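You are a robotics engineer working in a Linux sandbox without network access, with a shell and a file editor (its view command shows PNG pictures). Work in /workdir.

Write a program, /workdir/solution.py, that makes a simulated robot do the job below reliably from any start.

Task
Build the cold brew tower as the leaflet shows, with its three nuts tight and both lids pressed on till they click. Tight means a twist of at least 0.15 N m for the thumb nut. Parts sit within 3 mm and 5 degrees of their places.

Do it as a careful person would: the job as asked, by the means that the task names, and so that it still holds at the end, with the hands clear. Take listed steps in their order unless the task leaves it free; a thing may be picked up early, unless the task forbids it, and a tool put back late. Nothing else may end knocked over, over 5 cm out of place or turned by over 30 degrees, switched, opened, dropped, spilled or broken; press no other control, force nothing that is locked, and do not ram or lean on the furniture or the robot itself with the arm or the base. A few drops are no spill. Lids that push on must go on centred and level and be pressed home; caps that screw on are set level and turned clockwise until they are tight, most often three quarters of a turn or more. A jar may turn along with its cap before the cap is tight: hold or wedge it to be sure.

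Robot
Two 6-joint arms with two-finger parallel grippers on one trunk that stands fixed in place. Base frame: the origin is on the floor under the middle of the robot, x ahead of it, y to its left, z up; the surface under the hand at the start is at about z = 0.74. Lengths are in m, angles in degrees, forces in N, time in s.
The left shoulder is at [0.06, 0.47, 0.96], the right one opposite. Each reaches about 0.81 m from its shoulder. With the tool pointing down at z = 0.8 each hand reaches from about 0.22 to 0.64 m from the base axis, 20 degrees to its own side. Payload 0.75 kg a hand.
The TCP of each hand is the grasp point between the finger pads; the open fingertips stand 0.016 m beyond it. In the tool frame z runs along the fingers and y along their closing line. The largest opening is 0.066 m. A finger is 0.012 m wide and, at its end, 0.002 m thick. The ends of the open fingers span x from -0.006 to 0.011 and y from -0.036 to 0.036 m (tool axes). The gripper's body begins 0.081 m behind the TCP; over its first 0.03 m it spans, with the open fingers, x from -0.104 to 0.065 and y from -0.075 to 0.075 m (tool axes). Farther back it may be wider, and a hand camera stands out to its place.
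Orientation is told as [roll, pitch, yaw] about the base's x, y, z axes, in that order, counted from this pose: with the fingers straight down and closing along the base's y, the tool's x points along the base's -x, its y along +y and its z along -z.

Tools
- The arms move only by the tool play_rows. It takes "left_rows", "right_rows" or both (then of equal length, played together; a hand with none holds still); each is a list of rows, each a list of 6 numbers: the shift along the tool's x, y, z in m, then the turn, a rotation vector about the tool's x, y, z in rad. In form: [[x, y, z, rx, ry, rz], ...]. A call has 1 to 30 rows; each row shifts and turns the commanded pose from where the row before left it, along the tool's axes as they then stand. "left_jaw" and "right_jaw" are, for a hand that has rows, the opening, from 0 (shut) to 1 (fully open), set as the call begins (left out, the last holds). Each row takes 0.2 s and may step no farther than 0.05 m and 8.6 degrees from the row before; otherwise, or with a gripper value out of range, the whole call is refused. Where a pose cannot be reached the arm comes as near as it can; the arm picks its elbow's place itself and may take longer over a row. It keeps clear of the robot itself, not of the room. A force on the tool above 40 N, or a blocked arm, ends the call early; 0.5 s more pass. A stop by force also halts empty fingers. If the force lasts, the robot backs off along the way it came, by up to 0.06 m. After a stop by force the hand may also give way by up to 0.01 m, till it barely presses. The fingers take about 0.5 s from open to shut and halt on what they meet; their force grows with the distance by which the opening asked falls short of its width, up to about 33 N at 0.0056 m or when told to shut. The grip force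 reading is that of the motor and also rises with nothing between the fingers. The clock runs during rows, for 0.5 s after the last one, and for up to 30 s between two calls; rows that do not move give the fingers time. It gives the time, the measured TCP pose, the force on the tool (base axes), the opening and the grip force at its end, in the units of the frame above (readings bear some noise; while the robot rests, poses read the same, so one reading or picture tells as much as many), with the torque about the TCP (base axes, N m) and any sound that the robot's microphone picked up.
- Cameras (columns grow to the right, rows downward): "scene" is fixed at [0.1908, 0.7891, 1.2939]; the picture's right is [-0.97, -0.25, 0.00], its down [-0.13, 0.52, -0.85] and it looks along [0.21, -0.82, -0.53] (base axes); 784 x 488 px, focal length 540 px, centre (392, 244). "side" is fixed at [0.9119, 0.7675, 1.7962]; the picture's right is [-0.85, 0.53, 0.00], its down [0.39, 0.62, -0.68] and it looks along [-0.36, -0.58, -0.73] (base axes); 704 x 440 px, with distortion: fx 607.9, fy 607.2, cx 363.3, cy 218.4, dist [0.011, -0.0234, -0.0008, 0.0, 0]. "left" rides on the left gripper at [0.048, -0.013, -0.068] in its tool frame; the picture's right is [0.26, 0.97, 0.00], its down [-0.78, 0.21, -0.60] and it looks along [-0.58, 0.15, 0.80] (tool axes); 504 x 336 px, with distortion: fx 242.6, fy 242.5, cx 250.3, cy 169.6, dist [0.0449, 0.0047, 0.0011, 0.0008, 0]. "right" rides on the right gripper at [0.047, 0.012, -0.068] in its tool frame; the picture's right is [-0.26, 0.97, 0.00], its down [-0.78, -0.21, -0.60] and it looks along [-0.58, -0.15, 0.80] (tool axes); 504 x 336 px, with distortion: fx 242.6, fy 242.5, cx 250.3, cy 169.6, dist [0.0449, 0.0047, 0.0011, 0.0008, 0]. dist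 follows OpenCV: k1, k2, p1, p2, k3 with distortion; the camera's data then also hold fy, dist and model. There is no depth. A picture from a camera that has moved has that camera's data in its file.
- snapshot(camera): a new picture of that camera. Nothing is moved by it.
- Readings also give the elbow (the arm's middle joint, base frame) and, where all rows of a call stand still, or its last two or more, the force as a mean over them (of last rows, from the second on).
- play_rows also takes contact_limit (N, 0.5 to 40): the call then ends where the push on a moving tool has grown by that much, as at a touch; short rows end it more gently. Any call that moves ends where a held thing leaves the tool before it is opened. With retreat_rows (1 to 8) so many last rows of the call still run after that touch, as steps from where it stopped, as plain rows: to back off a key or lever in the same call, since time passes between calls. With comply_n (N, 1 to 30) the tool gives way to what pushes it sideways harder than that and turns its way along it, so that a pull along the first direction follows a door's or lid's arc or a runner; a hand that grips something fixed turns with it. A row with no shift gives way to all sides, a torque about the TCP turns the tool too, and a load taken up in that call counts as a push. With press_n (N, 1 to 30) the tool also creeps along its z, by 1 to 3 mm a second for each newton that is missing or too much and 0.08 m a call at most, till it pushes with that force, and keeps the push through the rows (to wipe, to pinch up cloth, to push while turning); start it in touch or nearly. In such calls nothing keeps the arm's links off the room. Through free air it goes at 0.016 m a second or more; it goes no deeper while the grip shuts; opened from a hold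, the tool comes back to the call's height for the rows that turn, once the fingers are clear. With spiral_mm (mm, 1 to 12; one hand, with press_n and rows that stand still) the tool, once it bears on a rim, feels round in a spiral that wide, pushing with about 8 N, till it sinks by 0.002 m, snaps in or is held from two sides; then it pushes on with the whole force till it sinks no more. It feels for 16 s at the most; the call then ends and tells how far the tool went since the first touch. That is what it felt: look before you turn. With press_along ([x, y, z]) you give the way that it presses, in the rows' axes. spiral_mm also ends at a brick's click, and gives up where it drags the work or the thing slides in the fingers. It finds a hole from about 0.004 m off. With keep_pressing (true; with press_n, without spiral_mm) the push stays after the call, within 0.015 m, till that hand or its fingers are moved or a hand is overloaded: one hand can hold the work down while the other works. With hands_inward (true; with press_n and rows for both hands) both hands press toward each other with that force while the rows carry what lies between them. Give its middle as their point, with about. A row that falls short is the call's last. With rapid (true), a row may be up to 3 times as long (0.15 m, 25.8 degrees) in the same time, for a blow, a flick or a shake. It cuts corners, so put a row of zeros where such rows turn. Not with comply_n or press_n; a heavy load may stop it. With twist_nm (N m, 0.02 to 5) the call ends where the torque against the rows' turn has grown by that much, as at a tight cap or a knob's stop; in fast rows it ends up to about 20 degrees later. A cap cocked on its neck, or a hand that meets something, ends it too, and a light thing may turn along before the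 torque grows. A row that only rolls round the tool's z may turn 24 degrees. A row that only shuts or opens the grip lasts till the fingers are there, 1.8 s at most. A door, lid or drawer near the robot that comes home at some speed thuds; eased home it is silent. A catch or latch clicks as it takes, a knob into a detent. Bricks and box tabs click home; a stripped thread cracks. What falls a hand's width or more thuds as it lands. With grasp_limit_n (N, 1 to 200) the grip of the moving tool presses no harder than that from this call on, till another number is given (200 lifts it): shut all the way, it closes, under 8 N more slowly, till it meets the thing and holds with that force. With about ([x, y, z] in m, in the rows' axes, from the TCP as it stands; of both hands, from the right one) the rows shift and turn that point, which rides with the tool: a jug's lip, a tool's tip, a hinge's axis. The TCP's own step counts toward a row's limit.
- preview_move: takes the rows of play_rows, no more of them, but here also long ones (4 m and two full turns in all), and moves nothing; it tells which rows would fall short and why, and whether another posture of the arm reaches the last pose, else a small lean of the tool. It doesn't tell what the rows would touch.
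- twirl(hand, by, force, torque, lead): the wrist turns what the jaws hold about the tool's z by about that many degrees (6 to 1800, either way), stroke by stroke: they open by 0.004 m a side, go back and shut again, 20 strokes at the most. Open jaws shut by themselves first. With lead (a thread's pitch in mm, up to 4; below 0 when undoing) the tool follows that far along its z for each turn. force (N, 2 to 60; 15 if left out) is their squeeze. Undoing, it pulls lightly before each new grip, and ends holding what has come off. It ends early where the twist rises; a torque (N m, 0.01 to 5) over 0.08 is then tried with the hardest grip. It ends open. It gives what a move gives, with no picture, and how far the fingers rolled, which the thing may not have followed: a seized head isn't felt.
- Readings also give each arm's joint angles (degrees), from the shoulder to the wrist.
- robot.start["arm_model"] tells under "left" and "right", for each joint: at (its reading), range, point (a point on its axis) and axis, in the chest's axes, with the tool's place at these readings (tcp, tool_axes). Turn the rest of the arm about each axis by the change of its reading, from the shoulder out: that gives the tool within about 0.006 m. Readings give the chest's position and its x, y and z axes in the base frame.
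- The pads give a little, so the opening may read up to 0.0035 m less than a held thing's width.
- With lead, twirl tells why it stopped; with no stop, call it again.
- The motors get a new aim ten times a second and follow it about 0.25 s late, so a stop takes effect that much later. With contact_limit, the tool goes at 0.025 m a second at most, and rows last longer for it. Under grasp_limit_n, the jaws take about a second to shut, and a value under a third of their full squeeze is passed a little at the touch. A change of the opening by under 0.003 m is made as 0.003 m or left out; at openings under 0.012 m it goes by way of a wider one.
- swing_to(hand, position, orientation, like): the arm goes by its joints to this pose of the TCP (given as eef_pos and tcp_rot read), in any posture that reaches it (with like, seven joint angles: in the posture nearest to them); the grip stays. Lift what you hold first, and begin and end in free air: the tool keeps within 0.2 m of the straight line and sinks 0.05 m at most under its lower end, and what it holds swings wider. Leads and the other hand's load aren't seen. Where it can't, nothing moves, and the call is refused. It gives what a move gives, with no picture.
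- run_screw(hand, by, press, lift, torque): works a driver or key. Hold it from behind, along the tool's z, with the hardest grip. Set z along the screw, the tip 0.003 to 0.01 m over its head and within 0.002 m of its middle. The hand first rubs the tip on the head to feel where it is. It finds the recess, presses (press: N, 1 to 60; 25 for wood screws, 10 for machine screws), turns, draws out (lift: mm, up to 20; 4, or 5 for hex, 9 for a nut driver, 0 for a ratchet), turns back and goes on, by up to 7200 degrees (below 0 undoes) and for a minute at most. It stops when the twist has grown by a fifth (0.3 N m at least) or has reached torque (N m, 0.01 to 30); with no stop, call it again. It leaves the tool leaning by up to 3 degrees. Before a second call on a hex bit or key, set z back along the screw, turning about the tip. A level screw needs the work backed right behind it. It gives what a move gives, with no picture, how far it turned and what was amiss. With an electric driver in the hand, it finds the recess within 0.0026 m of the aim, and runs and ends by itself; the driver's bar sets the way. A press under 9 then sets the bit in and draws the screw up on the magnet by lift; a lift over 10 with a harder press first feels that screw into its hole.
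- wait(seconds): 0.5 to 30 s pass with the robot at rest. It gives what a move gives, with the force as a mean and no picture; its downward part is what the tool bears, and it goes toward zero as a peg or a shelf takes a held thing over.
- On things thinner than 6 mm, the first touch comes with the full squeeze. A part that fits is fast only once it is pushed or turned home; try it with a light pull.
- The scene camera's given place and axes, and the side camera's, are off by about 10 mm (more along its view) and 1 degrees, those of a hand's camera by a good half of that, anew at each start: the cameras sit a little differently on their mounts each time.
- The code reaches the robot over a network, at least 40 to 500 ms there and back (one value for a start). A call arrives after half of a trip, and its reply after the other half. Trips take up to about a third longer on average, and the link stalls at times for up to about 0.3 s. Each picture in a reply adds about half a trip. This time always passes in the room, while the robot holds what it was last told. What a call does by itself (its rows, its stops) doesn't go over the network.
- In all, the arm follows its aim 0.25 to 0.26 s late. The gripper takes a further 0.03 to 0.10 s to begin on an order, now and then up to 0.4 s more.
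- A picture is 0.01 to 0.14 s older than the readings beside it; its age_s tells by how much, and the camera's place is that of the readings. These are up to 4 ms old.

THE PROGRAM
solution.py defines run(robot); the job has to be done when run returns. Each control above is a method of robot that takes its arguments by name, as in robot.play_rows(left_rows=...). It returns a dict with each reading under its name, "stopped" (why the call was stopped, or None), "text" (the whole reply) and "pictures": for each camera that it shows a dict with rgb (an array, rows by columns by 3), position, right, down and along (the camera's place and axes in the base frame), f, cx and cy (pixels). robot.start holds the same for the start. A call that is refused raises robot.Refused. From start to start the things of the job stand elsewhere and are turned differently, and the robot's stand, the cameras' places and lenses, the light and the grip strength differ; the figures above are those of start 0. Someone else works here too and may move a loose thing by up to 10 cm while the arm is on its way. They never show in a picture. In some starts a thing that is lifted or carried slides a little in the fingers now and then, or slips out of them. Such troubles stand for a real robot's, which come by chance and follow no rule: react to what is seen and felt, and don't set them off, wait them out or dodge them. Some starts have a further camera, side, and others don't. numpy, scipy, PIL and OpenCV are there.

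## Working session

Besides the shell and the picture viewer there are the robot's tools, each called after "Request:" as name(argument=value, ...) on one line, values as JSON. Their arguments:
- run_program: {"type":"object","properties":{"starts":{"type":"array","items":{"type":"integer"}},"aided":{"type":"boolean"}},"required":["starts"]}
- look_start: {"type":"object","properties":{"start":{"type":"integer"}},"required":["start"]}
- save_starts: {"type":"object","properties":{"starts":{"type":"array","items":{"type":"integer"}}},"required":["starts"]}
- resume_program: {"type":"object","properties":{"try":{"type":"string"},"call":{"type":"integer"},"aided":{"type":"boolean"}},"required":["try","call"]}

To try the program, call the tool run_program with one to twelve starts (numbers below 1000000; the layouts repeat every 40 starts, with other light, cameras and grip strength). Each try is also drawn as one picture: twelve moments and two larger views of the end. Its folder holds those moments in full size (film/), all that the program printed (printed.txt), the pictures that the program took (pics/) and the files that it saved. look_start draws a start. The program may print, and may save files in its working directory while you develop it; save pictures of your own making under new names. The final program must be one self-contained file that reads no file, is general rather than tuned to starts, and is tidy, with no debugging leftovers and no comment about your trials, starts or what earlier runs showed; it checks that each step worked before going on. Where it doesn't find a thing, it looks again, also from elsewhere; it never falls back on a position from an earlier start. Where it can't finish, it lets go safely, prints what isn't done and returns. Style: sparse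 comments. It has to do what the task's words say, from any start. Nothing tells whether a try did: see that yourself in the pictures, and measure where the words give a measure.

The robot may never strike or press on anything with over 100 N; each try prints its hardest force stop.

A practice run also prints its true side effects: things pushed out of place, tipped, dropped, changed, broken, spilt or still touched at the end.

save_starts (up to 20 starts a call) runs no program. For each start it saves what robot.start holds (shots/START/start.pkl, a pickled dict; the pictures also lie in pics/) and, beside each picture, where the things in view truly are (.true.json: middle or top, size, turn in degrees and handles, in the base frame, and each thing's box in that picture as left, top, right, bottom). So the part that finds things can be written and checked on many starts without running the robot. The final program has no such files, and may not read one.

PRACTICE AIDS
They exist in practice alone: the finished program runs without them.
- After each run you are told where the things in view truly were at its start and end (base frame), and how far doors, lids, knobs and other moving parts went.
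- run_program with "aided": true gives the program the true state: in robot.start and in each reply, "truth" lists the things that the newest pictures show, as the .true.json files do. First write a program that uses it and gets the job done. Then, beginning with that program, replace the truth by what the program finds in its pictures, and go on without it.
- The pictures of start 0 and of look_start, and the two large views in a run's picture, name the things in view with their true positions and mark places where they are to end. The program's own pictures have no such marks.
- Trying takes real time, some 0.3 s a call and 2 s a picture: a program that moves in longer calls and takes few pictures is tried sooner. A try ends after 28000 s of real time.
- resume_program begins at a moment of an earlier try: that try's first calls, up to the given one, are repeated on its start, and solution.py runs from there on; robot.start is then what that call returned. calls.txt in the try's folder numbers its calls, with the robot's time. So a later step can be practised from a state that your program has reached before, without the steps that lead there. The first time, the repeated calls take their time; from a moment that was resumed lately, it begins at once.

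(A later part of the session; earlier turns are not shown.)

Request:
run_program(starts=[115,116,117,118,146,160,162,164,165,168,170,171])

```text
start 115: the program ran to its end; ended at 4430 s after 2143 calls; force stops 0; side effects: tower post is still touched; tower nut is still touched; picture: runs/031_start115/film.png
truly, at the start (base frame, m): tower base middle [0.498, -0.026, 0.858], turned 84.0 degrees; bamboo sleeve middle [0.567, 0.382, 0.792], turned 88.0 degrees; bamboo sleeve middle [0.565, 0.332, 0.792], turned 88.0 degrees; bamboo sleeve middle [0.564, 0.282, 0.792], turned 88.0 degrees; bamboo sleeve middle [0.562, 0.232, 0.792], turned 88.0 degrees; bamboo sleeve middle [0.56, 0.182, 0.792], turned 88.0 degrees; bamboo sleeve middle [0.558, 0.132, 0.792], turned 88.0 degrees; round shelf middle [0.359, 0.344, 0.759], turned -92.0 degrees; round shelf middle [0.353, 0.186, 0.759], turned -92.0 degrees; cork coaster middle [0.324, -0.274, 0.751], turned 90.0 degrees; coffee beaker middle [0.517, -0.298, 0.775], turned 93.0 degrees; narrow brew cup middle [0.645, -0.373, 0.772], turned -92.0 degrees; filter disc middle [0.391, -0.312, 0.776], turned -97.0 degrees; wide water tank middle [0.515, -0.477, 0.781], turned -127.0 degrees; drip needle middle [0.442, -0.474, 0.789], turned 90.0 degrees; thumb nut middle [0.486, 0.34, 0.754], turned 88.0 degrees
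truly, at the end (base frame, m): tower base middle [0.33, -0.031, 0.858], turned 30.0 degrees; bamboo sleeve middle [0.301, -0.079, 0.91], turned -16.0 degrees; bamboo sleeve middle [0.303, 0.017, 0.91], turned 5.0 degrees; bamboo sleeve middle [0.385, -0.032, 0.91], turned 2.0 degrees; bamboo sleeve middle [0.302, -0.079, 0.807], turned 11.0 degrees; bamboo sleeve middle [0.302, 0.017, 0.807], turned -119.0 degrees; bamboo sleeve middle [0.385, -0.032, 0.807], turned -53.0 degrees; round shelf middle [0.33, -0.031, 0.962], turned 150.0 degrees; round shelf middle [0.33, -0.031, 0.859], turned -91.0 degrees; cork coaster middle [0.329, -0.031, 0.762], turned -60.0 degrees; coffee beaker middle [0.331, -0.03, 0.795], turned -148.0 degrees; narrow brew cup middle [0.329, -0.032, 0.875], turned -20.0 degrees; filter disc middle [0.329, -0.034, 0.897], turned 160.0 degrees; wide water tank middle [0.515, -0.477, 0.781], turned -127.0 degrees; drip needle middle [0.442, -0.474, 0.789], turned 90.0 degrees; thumb nut middle [0.302, -0.079, 0.975], turned 142.0 degrees
se KeyboardInterrupt('dev cap')
                                                                                                                                                                                                              ^^^^^^^^^^^^^^^^^^^^^^^^^^^^^^^^^^
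KeyboardInterrupt: dev cap

[2143 4430 11077] real 11077 cpu 336

start 116: the program ran to its end; ended at 3863 s after 1744 calls; force stops 0; side effects: none; picture: runs/031_start116/film.png
truly, at the start (base frame, m): tower base middle [0.437, -0.169, 0.858], turned 129.0 degrees; bamboo sleeve middle [0.615, 0.25, 0.792], turned 90.0 degrees; bamboo sleeve middle [0.615, 0.2, 0.792], turned 90.0 degrees; bamboo sleeve middle [0.615, 0.15, 0.792], turned 90.0 degrees; bamboo sleeve middle [0.615, 0.1, 0.792], turned 90.0 degrees; bamboo sleeve middle [0.615, 0.05, 0.792], turned 90.0 degrees; bamboo sleeve middle [0.615, 0.0, 0.792], turned 90.0 degrees; round shelf middle [0.408, 0.204, 0.759], turned -90.0 degrees; round shelf middle [0.408, 0.046, 0.759], turned -90.0 degrees; cork coaster middle [0.366, -0.353, 0.751], turned -95.0 degrees; coffee beaker middle [0.561, -0.341, 0.775], turned -122.0 degrees; narrow brew cup middle [0.598, -0.504, 0.777], turned 3.0 degrees; filter disc middle [0.487, -0.417, 0.776], turned -139.0 degrees; wide water tank middle [0.472, -0.662, 0.776], turned -170.0 degrees; drip needle middle [0.5, -0.564, 0.789], turned 90.0 degrees; thumb nut middle [0.535, 0.205, 0.754], turned 90.0 degrees
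truly, at the end (base frame, m): tower base middle [0.371, -0.129, 0.858], turned 129.0 degrees; bamboo sleeve middle [0.328, -0.163, 0.91], turned 37.0 degrees; bamboo sleeve middle [0.362, -0.074, 0.91], turned -19.0 degrees; bamboo sleeve middle [0.423, -0.147, 0.91], turned -28.0 degrees; bamboo sleeve middle [0.329, -0.164, 0.807], turned 27.0 degrees; bamboo sleeve middle [0.362, -0.074, 0.807], turned 65.0 degrees; bamboo sleeve middle [0.422, -0.148, 0.807], turned 148.0 degrees; round shelf middle [0.371, -0.128, 0.962], turned 9.0 degrees; round shelf middle [0.371, -0.129, 0.859], turned -111.0 degrees; cork coaster middle [0.372, -0.129, 0.762], turned -118.0 degrees; coffee beaker middle [0.375, -0.129, 0.795], turned -74.0 degrees; narrow brew cup middle [0.37, -0.13, 0.875], turned 66.0 degrees; filter disc middle [0.371, -0.129, 0.897], turned 24.0 degrees; wide water tank middle [0.371, -0.127, 0.986], turned 37.0 degrees; drip needle middle [0.37, -0.127, 1.0], turned -169.0 degrees; thumb nut middle [0.329, -0.164, 0.975], turned 83.0 degrees
The tower is built.
[1744 3863 8304] real 8304 cpu 281

start 117: the program ran to its end; ended at 3268 s after 1695 calls; force stops 0; side effects: none; picture: runs/031_start117/film.png
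truly, at the start (base frame, m): tower base middle [0.413, -0.142, 0.858], turned 23.0 degrees; bamboo sleeve middle [0.572, 0.312, 0.792], turned 89.0 degrees; bamboo sleeve middle [0.571, 0.262, 0.792], turned 89.0 degrees; bamboo sleeve middle [0.57, 0.212, 0.792], turned 89.0 degrees; bamboo sleeve middle [0.569, 0.162, 0.792], turned 89.0 degrees; bamboo sleeve middle [0.568, 0.112, 0.792], turned 89.0 degrees; bamboo sleeve middle [0.567, 0.062, 0.792], turned 89.0 degrees; round shelf middle [0.364, 0.271, 0.759], turned -91.0 degrees; round shelf middle [0.361, 0.113, 0.759], turned -91.0 degrees; cork coaster middle [0.319, -0.319, 0.751], turned 46.0 degrees; coffee beaker middle [0.562, -0.371, 0.775], turned 169.0 degrees; narrow brew cup middle [0.656, -0.441, 0.772], turned -19.0 degrees; filter disc middle [0.438, -0.396, 0.776], turned 174.0 degrees; wide water tank middle [0.567, -0.542, 0.781], turned 21.0 degrees; drip needle middle [0.427, -0.545, 0.789], turned 89.0 degrees; thumb nut middle [0.491, 0.269, 0.754], turned 89.0 degrees
truly, at the end (base frame, m): tower base middle [0.331, -0.075, 0.858], turned 17.0 degrees; bamboo sleeve middle [0.293, -0.114, 0.91], turned 150.0 degrees; bamboo sleeve middle [0.315, -0.021, 0.91], turned 18.0 degrees; bamboo sleeve middle [0.385, -0.087, 0.91], turned 0.0 degrees; bamboo sleeve middle [0.294, -0.115, 0.807], turned 15.0 degrees; bamboo sleeve middle [0.315, -0.021, 0.807], turned -69.0 degrees; bamboo sleeve middle [0.385, -0.087, 0.807], turned 156.0 degrees; round shelf middle [0.331, -0.074, 0.962], turned 17.0 degrees; round shelf middle [0.332, -0.075, 0.859], turned 17.0 degrees; cork coaster middle [0.332, -0.074, 0.762], turned -118.0 degrees; coffee beaker middle [0.334, -0.073, 0.795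], turned -70.0 degrees; narrow brew cup middle [0.331, -0.074, 0.875], turned 50.0 degrees; filter disc middle [0.33, -0.075, 0.897], turned -19.0 degrees; wide water tank middle [0.33, -0.073, 0.986], turned 90.0 degrees; drip needle middle [0.33, -0.072, 1.0], turned 23.0 degrees; thumb nut middle [0.293, -0.115, 0.975], turned 150.0 degrees
The tower is built.
[1695 3268 6884] real 6884 cpu 293

start 118: the program ran to its end; ended at 1856 s after 804 calls; force stops 0; side effects: none; picture: runs/031_start118/film.png
truly, at the start (base frame, m): tower base middle [0.469, -0.084, 0.858], turned 97.0 degrees; bamboo sleeve middle [0.615, 0.35, 0.792], turned 90.0 degrees; bamboo sleeve middle [0.615, 0.3, 0.792], turned 90.0 degrees; bamboo sleeve middle [0.615, 0.25, 0.792], turned 90.0 degrees; bamboo sleeve middle [0.615, 0.2, 0.792], turned 90.0 degrees; bamboo sleeve middle [0.615, 0.15, 0.792], turned 90.0 degrees; bamboo sleeve middle [0.615, 0.1, 0.792], turned 90.0 degrees; round shelf middle [0.408, 0.304, 0.759], turned -90.0 degrees; round shelf middle [0.408, 0.146, 0.759], turned -90.0 degrees; cork coaster middle [0.378, -0.263, 0.751], turned 90.0 degrees; coffee beaker middle [0.605, -0.234, 0.775], turned -84.0 degrees; narrow brew cup middle [0.581, -0.352, 0.777], turned 174.0 degrees; filter disc middle [0.499, -0.336, 0.776], turned 175.0 degrees; wide water tank middle [0.627, -0.494, 0.781], turned 0.0 degrees; drip needle middle [0.497, -0.463, 0.789], turned 90.0 degrees; thumb nut middle [0.535, 0.305, 0.754], turned 90.0 degrees
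truly, at the end (base frame, m): tower base middle [0.365, -0.069, 0.858], turned 146.0 degrees; bamboo sleeve middle [0.615, 0.35, 0.792], turned 90.0 degrees; bamboo sleeve middle [0.615, 0.3, 0.792], turned 90.0 degrees; bamboo sleeve middle [0.615, 0.25, 0.792], turned 90.0 degrees; bamboo sleeve middle [0.334, -0.115, 0.808], turned 10.0 degrees; bamboo sleeve middle [0.342, -0.02, 0.808], turned -59.0 degrees; bamboo sleeve middle [0.42, -0.073, 0.808], turned -26.0 degrees; round shelf middle [0.408, 0.304, 0.759], turned -90.0 degrees; round shelf middle [0.365, -0.07, 0.859], turned 26.0 degrees; cork coaster middle [0.366, -0.07, 0.762], turned -43.0 degrees; coffee beaker middle [0.366, -0.068, 0.795], turned -28.0 degrees; narrow brew cup middle [0.365, -0.071, 0.875], turned -53.0 degrees; filter disc middle [0.472, -0.304, 0.757], turned 120.0 degrees; wide water tank middle [0.627, -0.494, 0.781], turned 0.0 degrees; drip needle middle [0.497, -0.463, 0.789], turned 90.0 degrees; thumb nut middle [0.535, 0.305, 0.754], turned 90.0 degrees
se KeyboardInterrupt('dev cap')
                                                                                                                                                                                                              ^^^^^^^^^^^^^^^^^^^^^^^^^^^^^^^^^^
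KeyboardInterrupt: dev cap

[804 1856 2159] real 2159 cpu 424

start 146: the program ran to its end; ended at 3182 s after 1638 calls; force stops 0; side effects: none; picture: runs/031_start146/film.png
truly, at the start (base frame, m): tower base middle [0.475, -0.117, 0.858], turned 27.0 degrees; bamboo sleeve middle [0.597, 0.314, 0.792], turned 93.0 degrees; bamboo sleeve middle [0.6, 0.264, 0.792], turned 93.0 degrees; bamboo sleeve middle [0.602, 0.214, 0.792], turned 93.0 degrees; bamboo sleeve middle [0.604, 0.164, 0.792], turned 93.0 degrees; bamboo sleeve middle [0.607, 0.115, 0.792], turned 93.0 degrees; bamboo sleeve middle [0.609, 0.065, 0.792], turned 93.0 degrees; round shelf middle [0.393, 0.259, 0.759], turned -87.0 degrees; round shelf middle [0.4, 0.101, 0.759], turned -87.0 degrees; cork coaster middle [0.41, -0.315, 0.751], turned 19.0 degrees; coffee beaker middle [0.592, -0.321, 0.775], turned 88.0 degrees; narrow brew cup middle [0.729, -0.469, 0.772], turned 52.0 degrees; filter disc middle [0.498, -0.398, 0.776], turned -82.0 degrees; wide water tank middle [0.528, -0.598, 0.776], turned -35.0 degrees; drip needle middle [0.487, -0.517, 0.789], turned 88.0 degrees; thumb nut middle [0.52, 0.266, 0.754], turned 93.0 degrees
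truly, at the end (base frame, m): tower base middle [0.358, -0.073, 0.858], turned 22.0 degrees; bamboo sleeve middle [0.324, -0.116, 0.91], turned 117.0 degrees; bamboo sleeve middle [0.338, -0.022, 0.91], turned -32.0 degrees; bamboo sleeve middle [0.412, -0.081, 0.91], turned -12.0 degrees; bamboo sleeve middle [0.324, -0.117, 0.807], turned 35.0 degrees; bamboo sleeve middle [0.337, -0.021, 0.807], turned 78.0 degrees; bamboo sleeve middle [0.412, -0.081, 0.807], turned -20.0 degrees; round shelf middle [0.358, -0.073, 0.962], turned 21.0 degrees; round shelf middle [0.358, -0.073, 0.859], turned 21.0 degrees; cork coaster middle [0.358, -0.072, 0.762], turned -113.0 degrees; coffee beaker middle [0.359, -0.071, 0.795], turned 158.0 degrees; narrow brew cup middle [0.359, -0.073, 0.875], turned 109.0 degrees; filter disc middle [0.359, -0.074, 0.897], turned 97.0 degrees; wide water tank middle [0.359, -0.073, 0.986], turned 40.0 degrees; drip needle middle [0.359, -0.073, 1.0], turned 148.0 degrees; thumb nut middle [0.324, -0.116, 0.975], turned 148.0 degrees
The tower is built.
[1638 3182 6549] real 6549 cpu 276

start 160: the program ran to its end; ended at 3511 s after 1696 calls; force stops 0; side effects: none; picture: runs/031_start160/film.png
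truly, at the start (base frame, m): tower base middle [0.48, -0.045, 0.858], turned 57.0 degrees; bamboo sleeve middle [0.549, 0.37, 0.792], turned 92.0 degrees; bamboo sleeve middle [0.551, 0.32, 0.792], turned 92.0 degrees; bamboo sleeve middle [0.552, 0.27, 0.792], turned 92.0 degrees; bamboo sleeve middle [0.554, 0.22, 0.792], turned 92.0 degrees; bamboo sleeve middle [0.556, 0.17, 0.792], turned 92.0 degrees; bamboo sleeve middle [0.557, 0.121, 0.792], turned 92.0 degrees; round shelf middle [0.344, 0.318, 0.759], turned -88.0 degrees; round shelf middle [0.349, 0.16, 0.759], turned -88.0 degrees; cork coaster middle [0.312, -0.262, 0.751], turned 90.0 degrees; coffee beaker middle [0.549, -0.254, 0.775], turned 72.0 degrees; narrow brew cup middle [0.541, -0.387, 0.777], turned -105.0 degrees; filter disc middle [0.416, -0.327, 0.776], turned -153.0 degrees; wide water tank middle [0.563, -0.563, 0.776], turned -40.0 degrees; drip needle middle [0.431, -0.461, 0.789], turned 90.0 degrees; thumb nut middle [0.471, 0.323, 0.754], turned 92.0 degrees
truly, at the end (base frame, m): tower base middle [0.342, -0.023, 0.858], turned 27.0 degrees; bamboo sleeve middle [0.313, -0.069, 0.91], turned -84.0 degrees; bamboo sleeve middle [0.316, 0.026, 0.91], turned -61.0 degrees; bamboo sleeve middle [0.397, -0.025, 0.91], turned -48.0 degrees; bamboo sleeve middle [0.313, -0.069, 0.807], turned 23.0 degrees; bamboo sleeve middle [0.316, 0.026, 0.807], turned 68.0 degrees; bamboo sleeve middle [0.397, -0.025, 0.807], turned -48.0 degrees; round shelf middle [0.342, -0.023, 0.962], turned 28.0 degrees; round shelf middle [0.342, -0.023, 0.859], turned 148.0 degrees; cork coaster middle [0.343, -0.022, 0.762], turned -64.0 degrees; coffee beaker middle [0.345, -0.022, 0.795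], turned 129.0 degrees; narrow brew cup middle [0.343, -0.022, 0.875], turned 32.0 degrees; filter disc middle [0.343, -0.023, 0.897], turned 24.0 degrees; wide water tank middle [0.342, -0.023, 0.986], turned 30.0 degrees; drip needle middle [0.342, -0.022, 1.0], turned 13.0 degrees; thumb nut middle [0.312, -0.069, 0.975], turned -131.0 degrees
The tower is built.
[1696 3511 7187] real 7187 cpu 303

start 162: the program ran to its end; ended at 5259 s after 2192 calls; force stops 0; side effects: none; picture: runs/031_start162/film.png
truly, at the start (base frame, m): tower base middle [0.54, 0.015, 0.858], turned 110.0 degrees; bamboo sleeve middle [0.602, 0.419, 0.792], turned 89.0 degrees; bamboo sleeve middle [0.601, 0.369, 0.792], turned 89.0 degrees; bamboo sleeve middle [0.6, 0.319, 0.792], turned 89.0 degrees; bamboo sleeve middle [0.6, 0.269, 0.792], turned 89.0 degrees; bamboo sleeve middle [0.599, 0.219, 0.792], turned 89.0 degrees; bamboo sleeve middle [0.598, 0.169, 0.792], turned 89.0 degrees; round shelf middle [0.394, 0.376, 0.759], turned -91.0 degrees; round shelf middle [0.392, 0.218, 0.759], turned -91.0 degrees; cork coaster middle [0.374, -0.208, 0.751], turned 89.0 degrees; coffee beaker middle [0.583, -0.188, 0.775], turned 13.0 degrees; narrow brew cup middle [0.586, -0.278, 0.777], turned -167.0 degrees; filter disc middle [0.497, -0.235, 0.776], turned -37.0 degrees; wide water tank middle [0.44, -0.508, 0.776], turned -5.0 degrees; drip needle middle [0.492, -0.408, 0.789], turned 89.0 degrees; thumb nut middle [0.521, 0.376, 0.754], turned 89.0 degrees
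truly, at the end (base frame, m): tower base middle [0.367, -0.024, 0.858], turned 142.0 degrees; bamboo sleeve middle [0.333, -0.067, 0.91], turned 115.0 degrees; bamboo sleeve middle [0.347, 0.027, 0.91], turned -46.0 degrees; bamboo sleeve middle [0.421, -0.031, 0.91], turned -62.0 degrees; bamboo sleeve middle [0.334, -0.068, 0.807], turned 23.0 degrees; bamboo sleeve middle [0.346, 0.028, 0.807], turned 62.0 degrees; bamboo sleeve middle [0.421, -0.031, 0.807], turned -50.0 degrees; round shelf middle [0.367, -0.024, 0.962], turned 22.0 degrees; round shelf middle [0.367, -0.024, 0.859], turned -98.0 degrees; cork coaster middle [0.368, -0.023, 0.762], turned 46.0 degrees; coffee beaker middle [0.368, -0.022, 0.795], turned 93.0 degrees; narrow brew cup middle [0.368, -0.025, 0.875], turned -144.0 degrees; filter disc middle [0.367, -0.026, 0.897], turned -12.0 degrees; wide water tank middle [0.366, -0.031, 0.996], turned -158.0 degrees; drip needle middle [0.492, -0.408, 0.789], turned 89.0 degrees; thumb nut middle [0.333, -0.067, 0.975], turned -173.0 degrees
Stopped: the tank is nowhere to be seen. Not done: tank, pale lid, needle.
[2192 5259 8865] real 8865 cpu 792

start 164: the program ran to its end; ended at 3616 s after 1844 calls; force stops 0; side effects: none; picture: runs/031_start164/film.png
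truly, at the start (base frame, m): tower base middle [0.48, 0.044, 0.858], turned -99.0 degrees; bamboo sleeve middle [0.561, 0.463, 0.792], turned 92.0 degrees; bamboo sleeve middle [0.562, 0.413, 0.792], turned 92.0 degrees; bamboo sleeve middle [0.564, 0.363, 0.792], turned 92.0 degrees; bamboo sleeve middle [0.566, 0.313, 0.792], turned 92.0 degrees; bamboo sleeve middle [0.567, 0.263, 0.792], turned 92.0 degrees; bamboo sleeve middle [0.569, 0.213, 0.792], turned 92.0 degrees; round shelf middle [0.355, 0.41, 0.759], turned -88.0 degrees; round shelf middle [0.36, 0.253, 0.759], turned -88.0 degrees; cork coaster middle [0.344, -0.188, 0.751], turned -17.0 degrees; coffee beaker middle [0.67, -0.275, 0.77], turned 149.0 degrees; narrow brew cup middle [0.56, -0.125, 0.777], turned 15.0 degrees; filter disc middle [0.57, -0.373, 0.776], turned 67.0 degrees; wide water tank middle [0.45, -0.447, 0.776], turned -68.0 degrees; drip needle middle [0.45, -0.364, 0.789], turned 90.0 degrees; thumb nut middle [0.482, 0.416, 0.754], turned 92.0 degrees
truly, at the end (base frame, m): tower base middle [0.325, -0.014, 0.858], turned -108.0 degrees; bamboo sleeve middle [0.285, -0.051, 0.91], turned -64.0 degrees; bamboo sleeve middle [0.313, 0.04, 0.91], turned -14.0 degrees; bamboo sleeve middle [0.377, -0.031, 0.91], turned -33.0 degrees; bamboo sleeve middle [0.284, -0.051, 0.807], turned -8.0 degrees; bamboo sleeve middle [0.313, 0.04, 0.807], turned 34.0 degrees; bamboo sleeve middle [0.377, -0.03, 0.807], turned -79.0 degrees; round shelf middle [0.325, -0.014, 0.962], turned 133.0 degrees; round shelf middle [0.325, -0.014, 0.859], turned 132.0 degrees; cork coaster middle [0.325, -0.015, 0.762], turned -67.0 degrees; coffee beaker middle [0.326, -0.017, 0.795], turned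 -151.0 degrees; narrow brew cup middle [0.324, -0.015, 0.875], turned 19.0 degrees; filter disc middle [0.325, -0.016, 0.897], turned 118.0 degrees; wide water tank middle [0.325, -0.015, 0.986], turned -149.0 degrees; drip needle middle [0.325, -0.015, 1.0], turned -91.0 degrees; thumb nut middle [0.284, -0.051, 0.975], turned 129.0 degrees
The tower is built.
[1844 3616 7539] real 7539 cpu 307

start 165: the program ran to its end; ended at 3859 s after 1879 calls; force stops 0; side effects: none; picture: runs/031_start165/film.png
truly, at the start (base frame, m): tower base middle [0.482, -0.131, 0.858], turned 23.0 degrees; bamboo sleeve middle [0.565, 0.3, 0.792], turned 90.0 degrees; bamboo sleeve middle [0.565, 0.25, 0.792], turned 90.0 degrees; bamboo sleeve middle [0.565, 0.2, 0.792], turned 90.0 degrees; bamboo sleeve middle [0.565, 0.15, 0.792], turned 90.0 degrees; bamboo sleeve middle [0.565, 0.1, 0.792], turned 90.0 degrees; bamboo sleeve middle [0.565, 0.05, 0.792], turned 90.0 degrees; round shelf middle [0.358, 0.254, 0.759], turned -90.0 degrees; round shelf middle [0.358, 0.096, 0.759], turned -90.0 degrees; cork coaster middle [0.332, -0.314, 0.751], turned 64.0 degrees; coffee beaker middle [0.577, -0.294, 0.775], turned -40.0 degrees; narrow brew cup middle [0.659, -0.417, 0.772], turned 27.0 degrees; filter disc middle [0.392, -0.393, 0.776], turned 7.0 degrees; wide water tank middle [0.533, -0.513, 0.781], turned -103.0 degrees; drip needle middle [0.45, -0.526, 0.789], turned 91.0 degrees; thumb nut middle [0.485, 0.255, 0.754], turned 90.0 degrees
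truly, at the end (base frame, m): tower base middle [0.334, -0.086, 0.858], turned 16.0 degrees; bamboo sleeve middle [0.295, -0.126, 0.91], turned -68.0 degrees; bamboo sleeve middle [0.319, -0.034, 0.91], turned -49.0 degrees; bamboo sleeve middle [0.387, -0.1, 0.91], turned -38.0 degrees; bamboo sleeve middle [0.295, -0.127, 0.807], turned 14.0 degrees; bamboo sleeve middle [0.318, -0.034, 0.807], turned 68.0 degrees; bamboo sleeve middle [0.387, -0.099, 0.807], turned 154.0 degrees; round shelf middle [0.333, -0.086, 0.962], turned 16.0 degrees; round shelf middle [0.334, -0.086, 0.859], turned -104.0 degrees; cork coaster middle [0.334, -0.087, 0.762], turned -99.0 degrees; coffee beaker middle [0.335, -0.088, 0.795], turned -6.0 degrees; narrow brew cup middle [0.333, -0.086, 0.875], turned 78.0 degrees; filter disc middle [0.332, -0.087, 0.897], turned 169.0 degrees; wide water tank middle [0.333, -0.087, 0.986], turned -46.0 degrees; drip needle middle [0.334, -0.086, 1.0], turned 79.0 degrees; thumb nut middle [0.295, -0.126, 0.975], turned 135.0 degrees
The tower is built.
[1879 3859 8623] real 8623 cpu 336

start 168: the program ran to its end; ended at 3440 s after 1598 calls; force stops 0; side effects: none; picture: runs/031_start168/film.png
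truly, at the start (base frame, m): tower base middle [0.535, 0.128, 0.858], turned -170.0 degrees; bamboo sleeve middle [0.615, 0.519, 0.792], turned 91.0 degrees; bamboo sleeve middle [0.615, 0.469, 0.792], turned 91.0 degrees; bamboo sleeve middle [0.616, 0.419, 0.792], turned 91.0 degrees; bamboo sleeve middle [0.617, 0.369, 0.792], turned 91.0 degrees; bamboo sleeve middle [0.618, 0.319, 0.792], turned 91.0 degrees; bamboo sleeve middle [0.618, 0.269, 0.792], turned 91.0 degrees; round shelf middle [0.408, 0.47, 0.759], turned -89.0 degrees; round shelf middle [0.411, 0.312, 0.759], turned -89.0 degrees; cork coaster middle [0.419, -0.087, 0.751], turned 34.0 degrees; coffee beaker middle [0.588, -0.11, 0.775], turned -96.0 degrees; narrow brew cup middle [0.725, -0.255, 0.772], turned -161.0 degrees; filter disc middle [0.473, -0.403, 0.771], turned -57.0 degrees; wide water tank middle [0.509, -0.222, 0.781], turned 95.0 degrees; drip needle middle [0.486, -0.29, 0.789], turned 87.0 degrees; thumb nut middle [0.535, 0.473, 0.754], turned 91.0 degrees
truly, at the end (base frame, m): tower base middle [0.367, 0.076, 0.858], turned 152.0 degrees; bamboo sleeve middle [0.341, 0.027, 0.91], turned 116.0 degrees; bamboo sleeve middle [0.338, 0.122, 0.91], turned -51.0 degrees; bamboo sleeve middle [0.422, 0.077, 0.91], turned -45.0 degrees; bamboo sleeve middle [0.342, 0.027, 0.807], turned 59.0 degrees; bamboo sleeve middle [0.338, 0.122, 0.807], turned 62.0 degrees; bamboo sleeve middle [0.422, 0.077, 0.807], turned -90.0 degrees; round shelf middle [0.367, 0.075, 0.962], turned 152.0 degrees; round shelf middle [0.367, 0.076, 0.859], turned 152.0 degrees; cork coaster middle [0.367, 0.076, 0.762], turned 143.0 degrees; coffee beaker middle [0.368, 0.077, 0.795],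 turned -17.0 degrees; narrow brew cup middle [0.368, 0.075, 0.875], turned -105.0 degrees; filter disc middle [0.369, 0.074, 0.897], turned -164.0 degrees; wide water tank middle [0.367, 0.076, 0.986], turned -125.0 degrees; drip needle middle [0.367, 0.076, 1.0], turned 75.0 degrees; thumb nut middle [0.341, 0.027, 0.975], turned 159.0 degrees
The tower is built.
[1598 3440 6918] real 6918 cpu 286

start 170: the program ran to its end; ended at 4477 s after 2036 calls; force stops 0; side effects: tower post is still touched; tower nut is still touched; picture: runs/031_start170/film.png
truly, at the start (base frame, m): tower base middle [0.43, -0.121, 0.858], turned 28.0 degrees; bamboo sleeve middle [0.546, 0.303, 0.792], turned 92.0 degrees; bamboo sleeve middle [0.547, 0.253, 0.792], turned 92.0 degrees; bamboo sleeve middle [0.549, 0.203, 0.792], turned 92.0 degrees; bamboo sleeve middle [0.55, 0.153, 0.792], turned 92.0 degrees; bamboo sleeve middle [0.552, 0.103, 0.792], turned 92.0 degrees; bamboo sleeve middle [0.553, 0.053, 0.792], turned 92.0 degrees; round shelf middle [0.34, 0.25, 0.759], turned -88.0 degrees; round shelf middle [0.345, 0.092, 0.759], turned -88.0 degrees; cork coaster middle [0.369, -0.307, 0.751], turned 66.0 degrees; coffee beaker middle [0.517, -0.327, 0.775], turned -26.0 degrees; narrow brew cup middle [0.593, -0.233, 0.772], turned -180.0 degrees; filter disc middle [0.424, -0.436, 0.776], turned 87.0 degrees; wide water tank middle [0.399, -0.608, 0.776], turned 44.0 degrees; drip needle middle [0.45, -0.514, 0.789], turned 90.0 degrees; thumb nut middle [0.467, 0.255, 0.754], turned 92.0 degrees
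truly, at the end (base frame, m): tower base middle [0.351, -0.075, 0.858], turned 69.0 degrees; bamboo sleeve middle [0.36, -0.129, 0.91], turned -24.0 degrees; bamboo sleeve middle [0.3, -0.055, 0.91], turned -6.0 degrees; bamboo sleeve middle [0.394, -0.04, 0.91], turned 15.0 degrees; bamboo sleeve middle [0.361, -0.129, 0.807], turned 76.0 degrees; bamboo sleeve middle [0.299, -0.055, 0.807], turned -11.0 degrees; bamboo sleeve middle [0.394, -0.04, 0.807], turned 16.0 degrees; round shelf middle [0.351, -0.075, 0.962], turned 69.0 degrees; round shelf middle [0.351, -0.074, 0.859], turned -51.0 degrees; cork coaster middle [0.35, -0.074, 0.762], turned 94.0 degrees; coffee beaker middle [0.349, -0.074, 0.795], turned 170.0 degrees; narrow brew cup middle [0.351, -0.075, 0.875], turned -101.0 degrees; filter disc middle [0.351, -0.075, 0.897], turned -58.0 degrees; wide water tank middle [0.399, -0.608, 0.776], turned 44.0 degrees; drip needle middle [0.45, -0.514, 0.789], turned 90.0 degrees; thumb nut middle [0.36, -0.129, 0.975], turned -176.0 degrees
se KeyboardInterrupt('dev cap')
                                                                                                                                                                                                              ^^^^^^^^^^^^^^^^^^^^^^^^^^^^^^^^^^
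KeyboardInterrupt: dev cap

[2036 4476 11022] real 11022 cpu 348

start 171: the program ran to its end; ended at 3128 s after 1629 calls; force stops 0; side effects: none; picture: runs/031_start171/film.png
truly, at the start (base frame, m): tower base middle [0.449, -0.136, 0.858], turned 44.0 degrees; bamboo sleeve middle [0.599, 0.302, 0.792], turned 90.0 degrees; bamboo sleeve middle [0.599, 0.252, 0.792], turned 90.0 degrees; bamboo sleeve middle [0.599, 0.202, 0.792], turned 90.0 degrees; bamboo sleeve middle [0.599, 0.152, 0.792], turned 90.0 degrees; bamboo sleeve middle [0.599, 0.102, 0.792], turned 90.0 degrees; bamboo sleeve middle [0.599, 0.052, 0.792], turned 90.0 degrees; round shelf middle [0.392, 0.256, 0.759], turned -90.0 degrees; round shelf middle [0.392, 0.098, 0.759], turned -90.0 degrees; cork coaster middle [0.407, -0.329, 0.751], turned -165.0 degrees; coffee beaker middle [0.569, -0.311, 0.775], turned 35.0 degrees; narrow brew cup middle [0.731, -0.434, 0.772], turned 162.0 degrees; filter disc middle [0.471, -0.425, 0.776], turned -75.0 degrees; wide water tank middle [0.439, -0.615, 0.776], turned 155.0 degrees; drip needle middle [0.5, -0.514, 0.789], turned 90.0 degrees; thumb nut middle [0.519, 0.257, 0.754], turned 90.0 degrees
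truly, at the end (base frame, m): tower base middle [0.37, -0.067, 0.858], turned 26.0 degrees; bamboo sleeve middle [0.339, -0.112, 0.91], turned 116.0 degrees; bamboo sleeve middle [0.346, -0.017, 0.91], turned -28.0 degrees; bamboo sleeve middle [0.425, -0.07, 0.91], turned -34.0 degrees; bamboo sleeve middle [0.34, -0.113, 0.807], turned 50.0 degrees; bamboo sleeve middle [0.346, -0.017, 0.807], turned 77.0 degrees; bamboo sleeve middle [0.425, -0.071, 0.807], turned -16.0 degrees; round shelf middle [0.37, -0.066, 0.962], turned 26.0 degrees; round shelf middle [0.37, -0.067, 0.859], turned -94.0 degrees; cork coaster middle [0.371, -0.067, 0.762], turned 58.0 degrees; coffee beaker middle [0.372, -0.067, 0.795], turned 86.0 degrees; narrow brew cup middle [0.371, -0.067, 0.875], turned -148.0 degrees; filter disc middle [0.371, -0.066, 0.897], turned 109.0 degrees; wide water tank middle [0.37, -0.067, 0.986], turned 1.0 degrees; drip needle middle [0.371, -0.068, 1.0], turned 143.0 degrees; thumb nut middle [0.339, -0.113, 0.975], turned 139.0 degrees
The tower is built.
[1629 3128 6361] real 6361 cpu 291
```

```bash
cd /workdir; ls; wc -l src/*.py; cat dev/lg.sh; cat dev/mk.sh; ls runs | tail -30
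```

```text
__pycache__
dev
pics
runs
shots
solution.py
src
src_024
src_027
src_029
src_031
start0
t_geo.py
t_list.py
   193 src/a_kin.py
   179 src/b_space.py
   200 src/c_arm.py
   285 src/d_view.py
   118 src/e_parts.py
   206 src/f_fit.py
   175 src/g_find.py
   185 src/h_bench.py
    91 src/i_grips.py
   330 src/j_hands.py
   615 src/k_tower.py
  2577 total
#!/bin/sh
# lg.sh RUN START from to [width]
sed 's/np.float64//g; s/array//g' /workdir/runs/0$1_start$2/say.txt | awk -v a=$3 -v b=$4 '/^\[/{n=substr($1,2)+0} {if (n>=a && n<=b) print}' | sed -E 's/^\[([0-9]+) [0-9]+ [0-9]+\]/\1/; s/  +/ /g' | cut -c1-${5:-150}
#!/bin/sh
cd /workdir; (cat src/*.py dev/harness.py; for f in "$@"; do cat dev/$f; done) > solution.py; python3 -m py_compile solution.py
029_start81
029_start83
029_start85
029_start87
029_start90
029_start91
030_start120
030_start121
030_start122
030_start123
030_start124
030_start125
030_start126
030_start127
030_start128
030_start129
030_start130
030_start131
031_start115
031_start116
031_start117
031_start118
031_start146
031_start160
031_start162
031_start164
031_start165
031_start168
031_start170
031_start171
```

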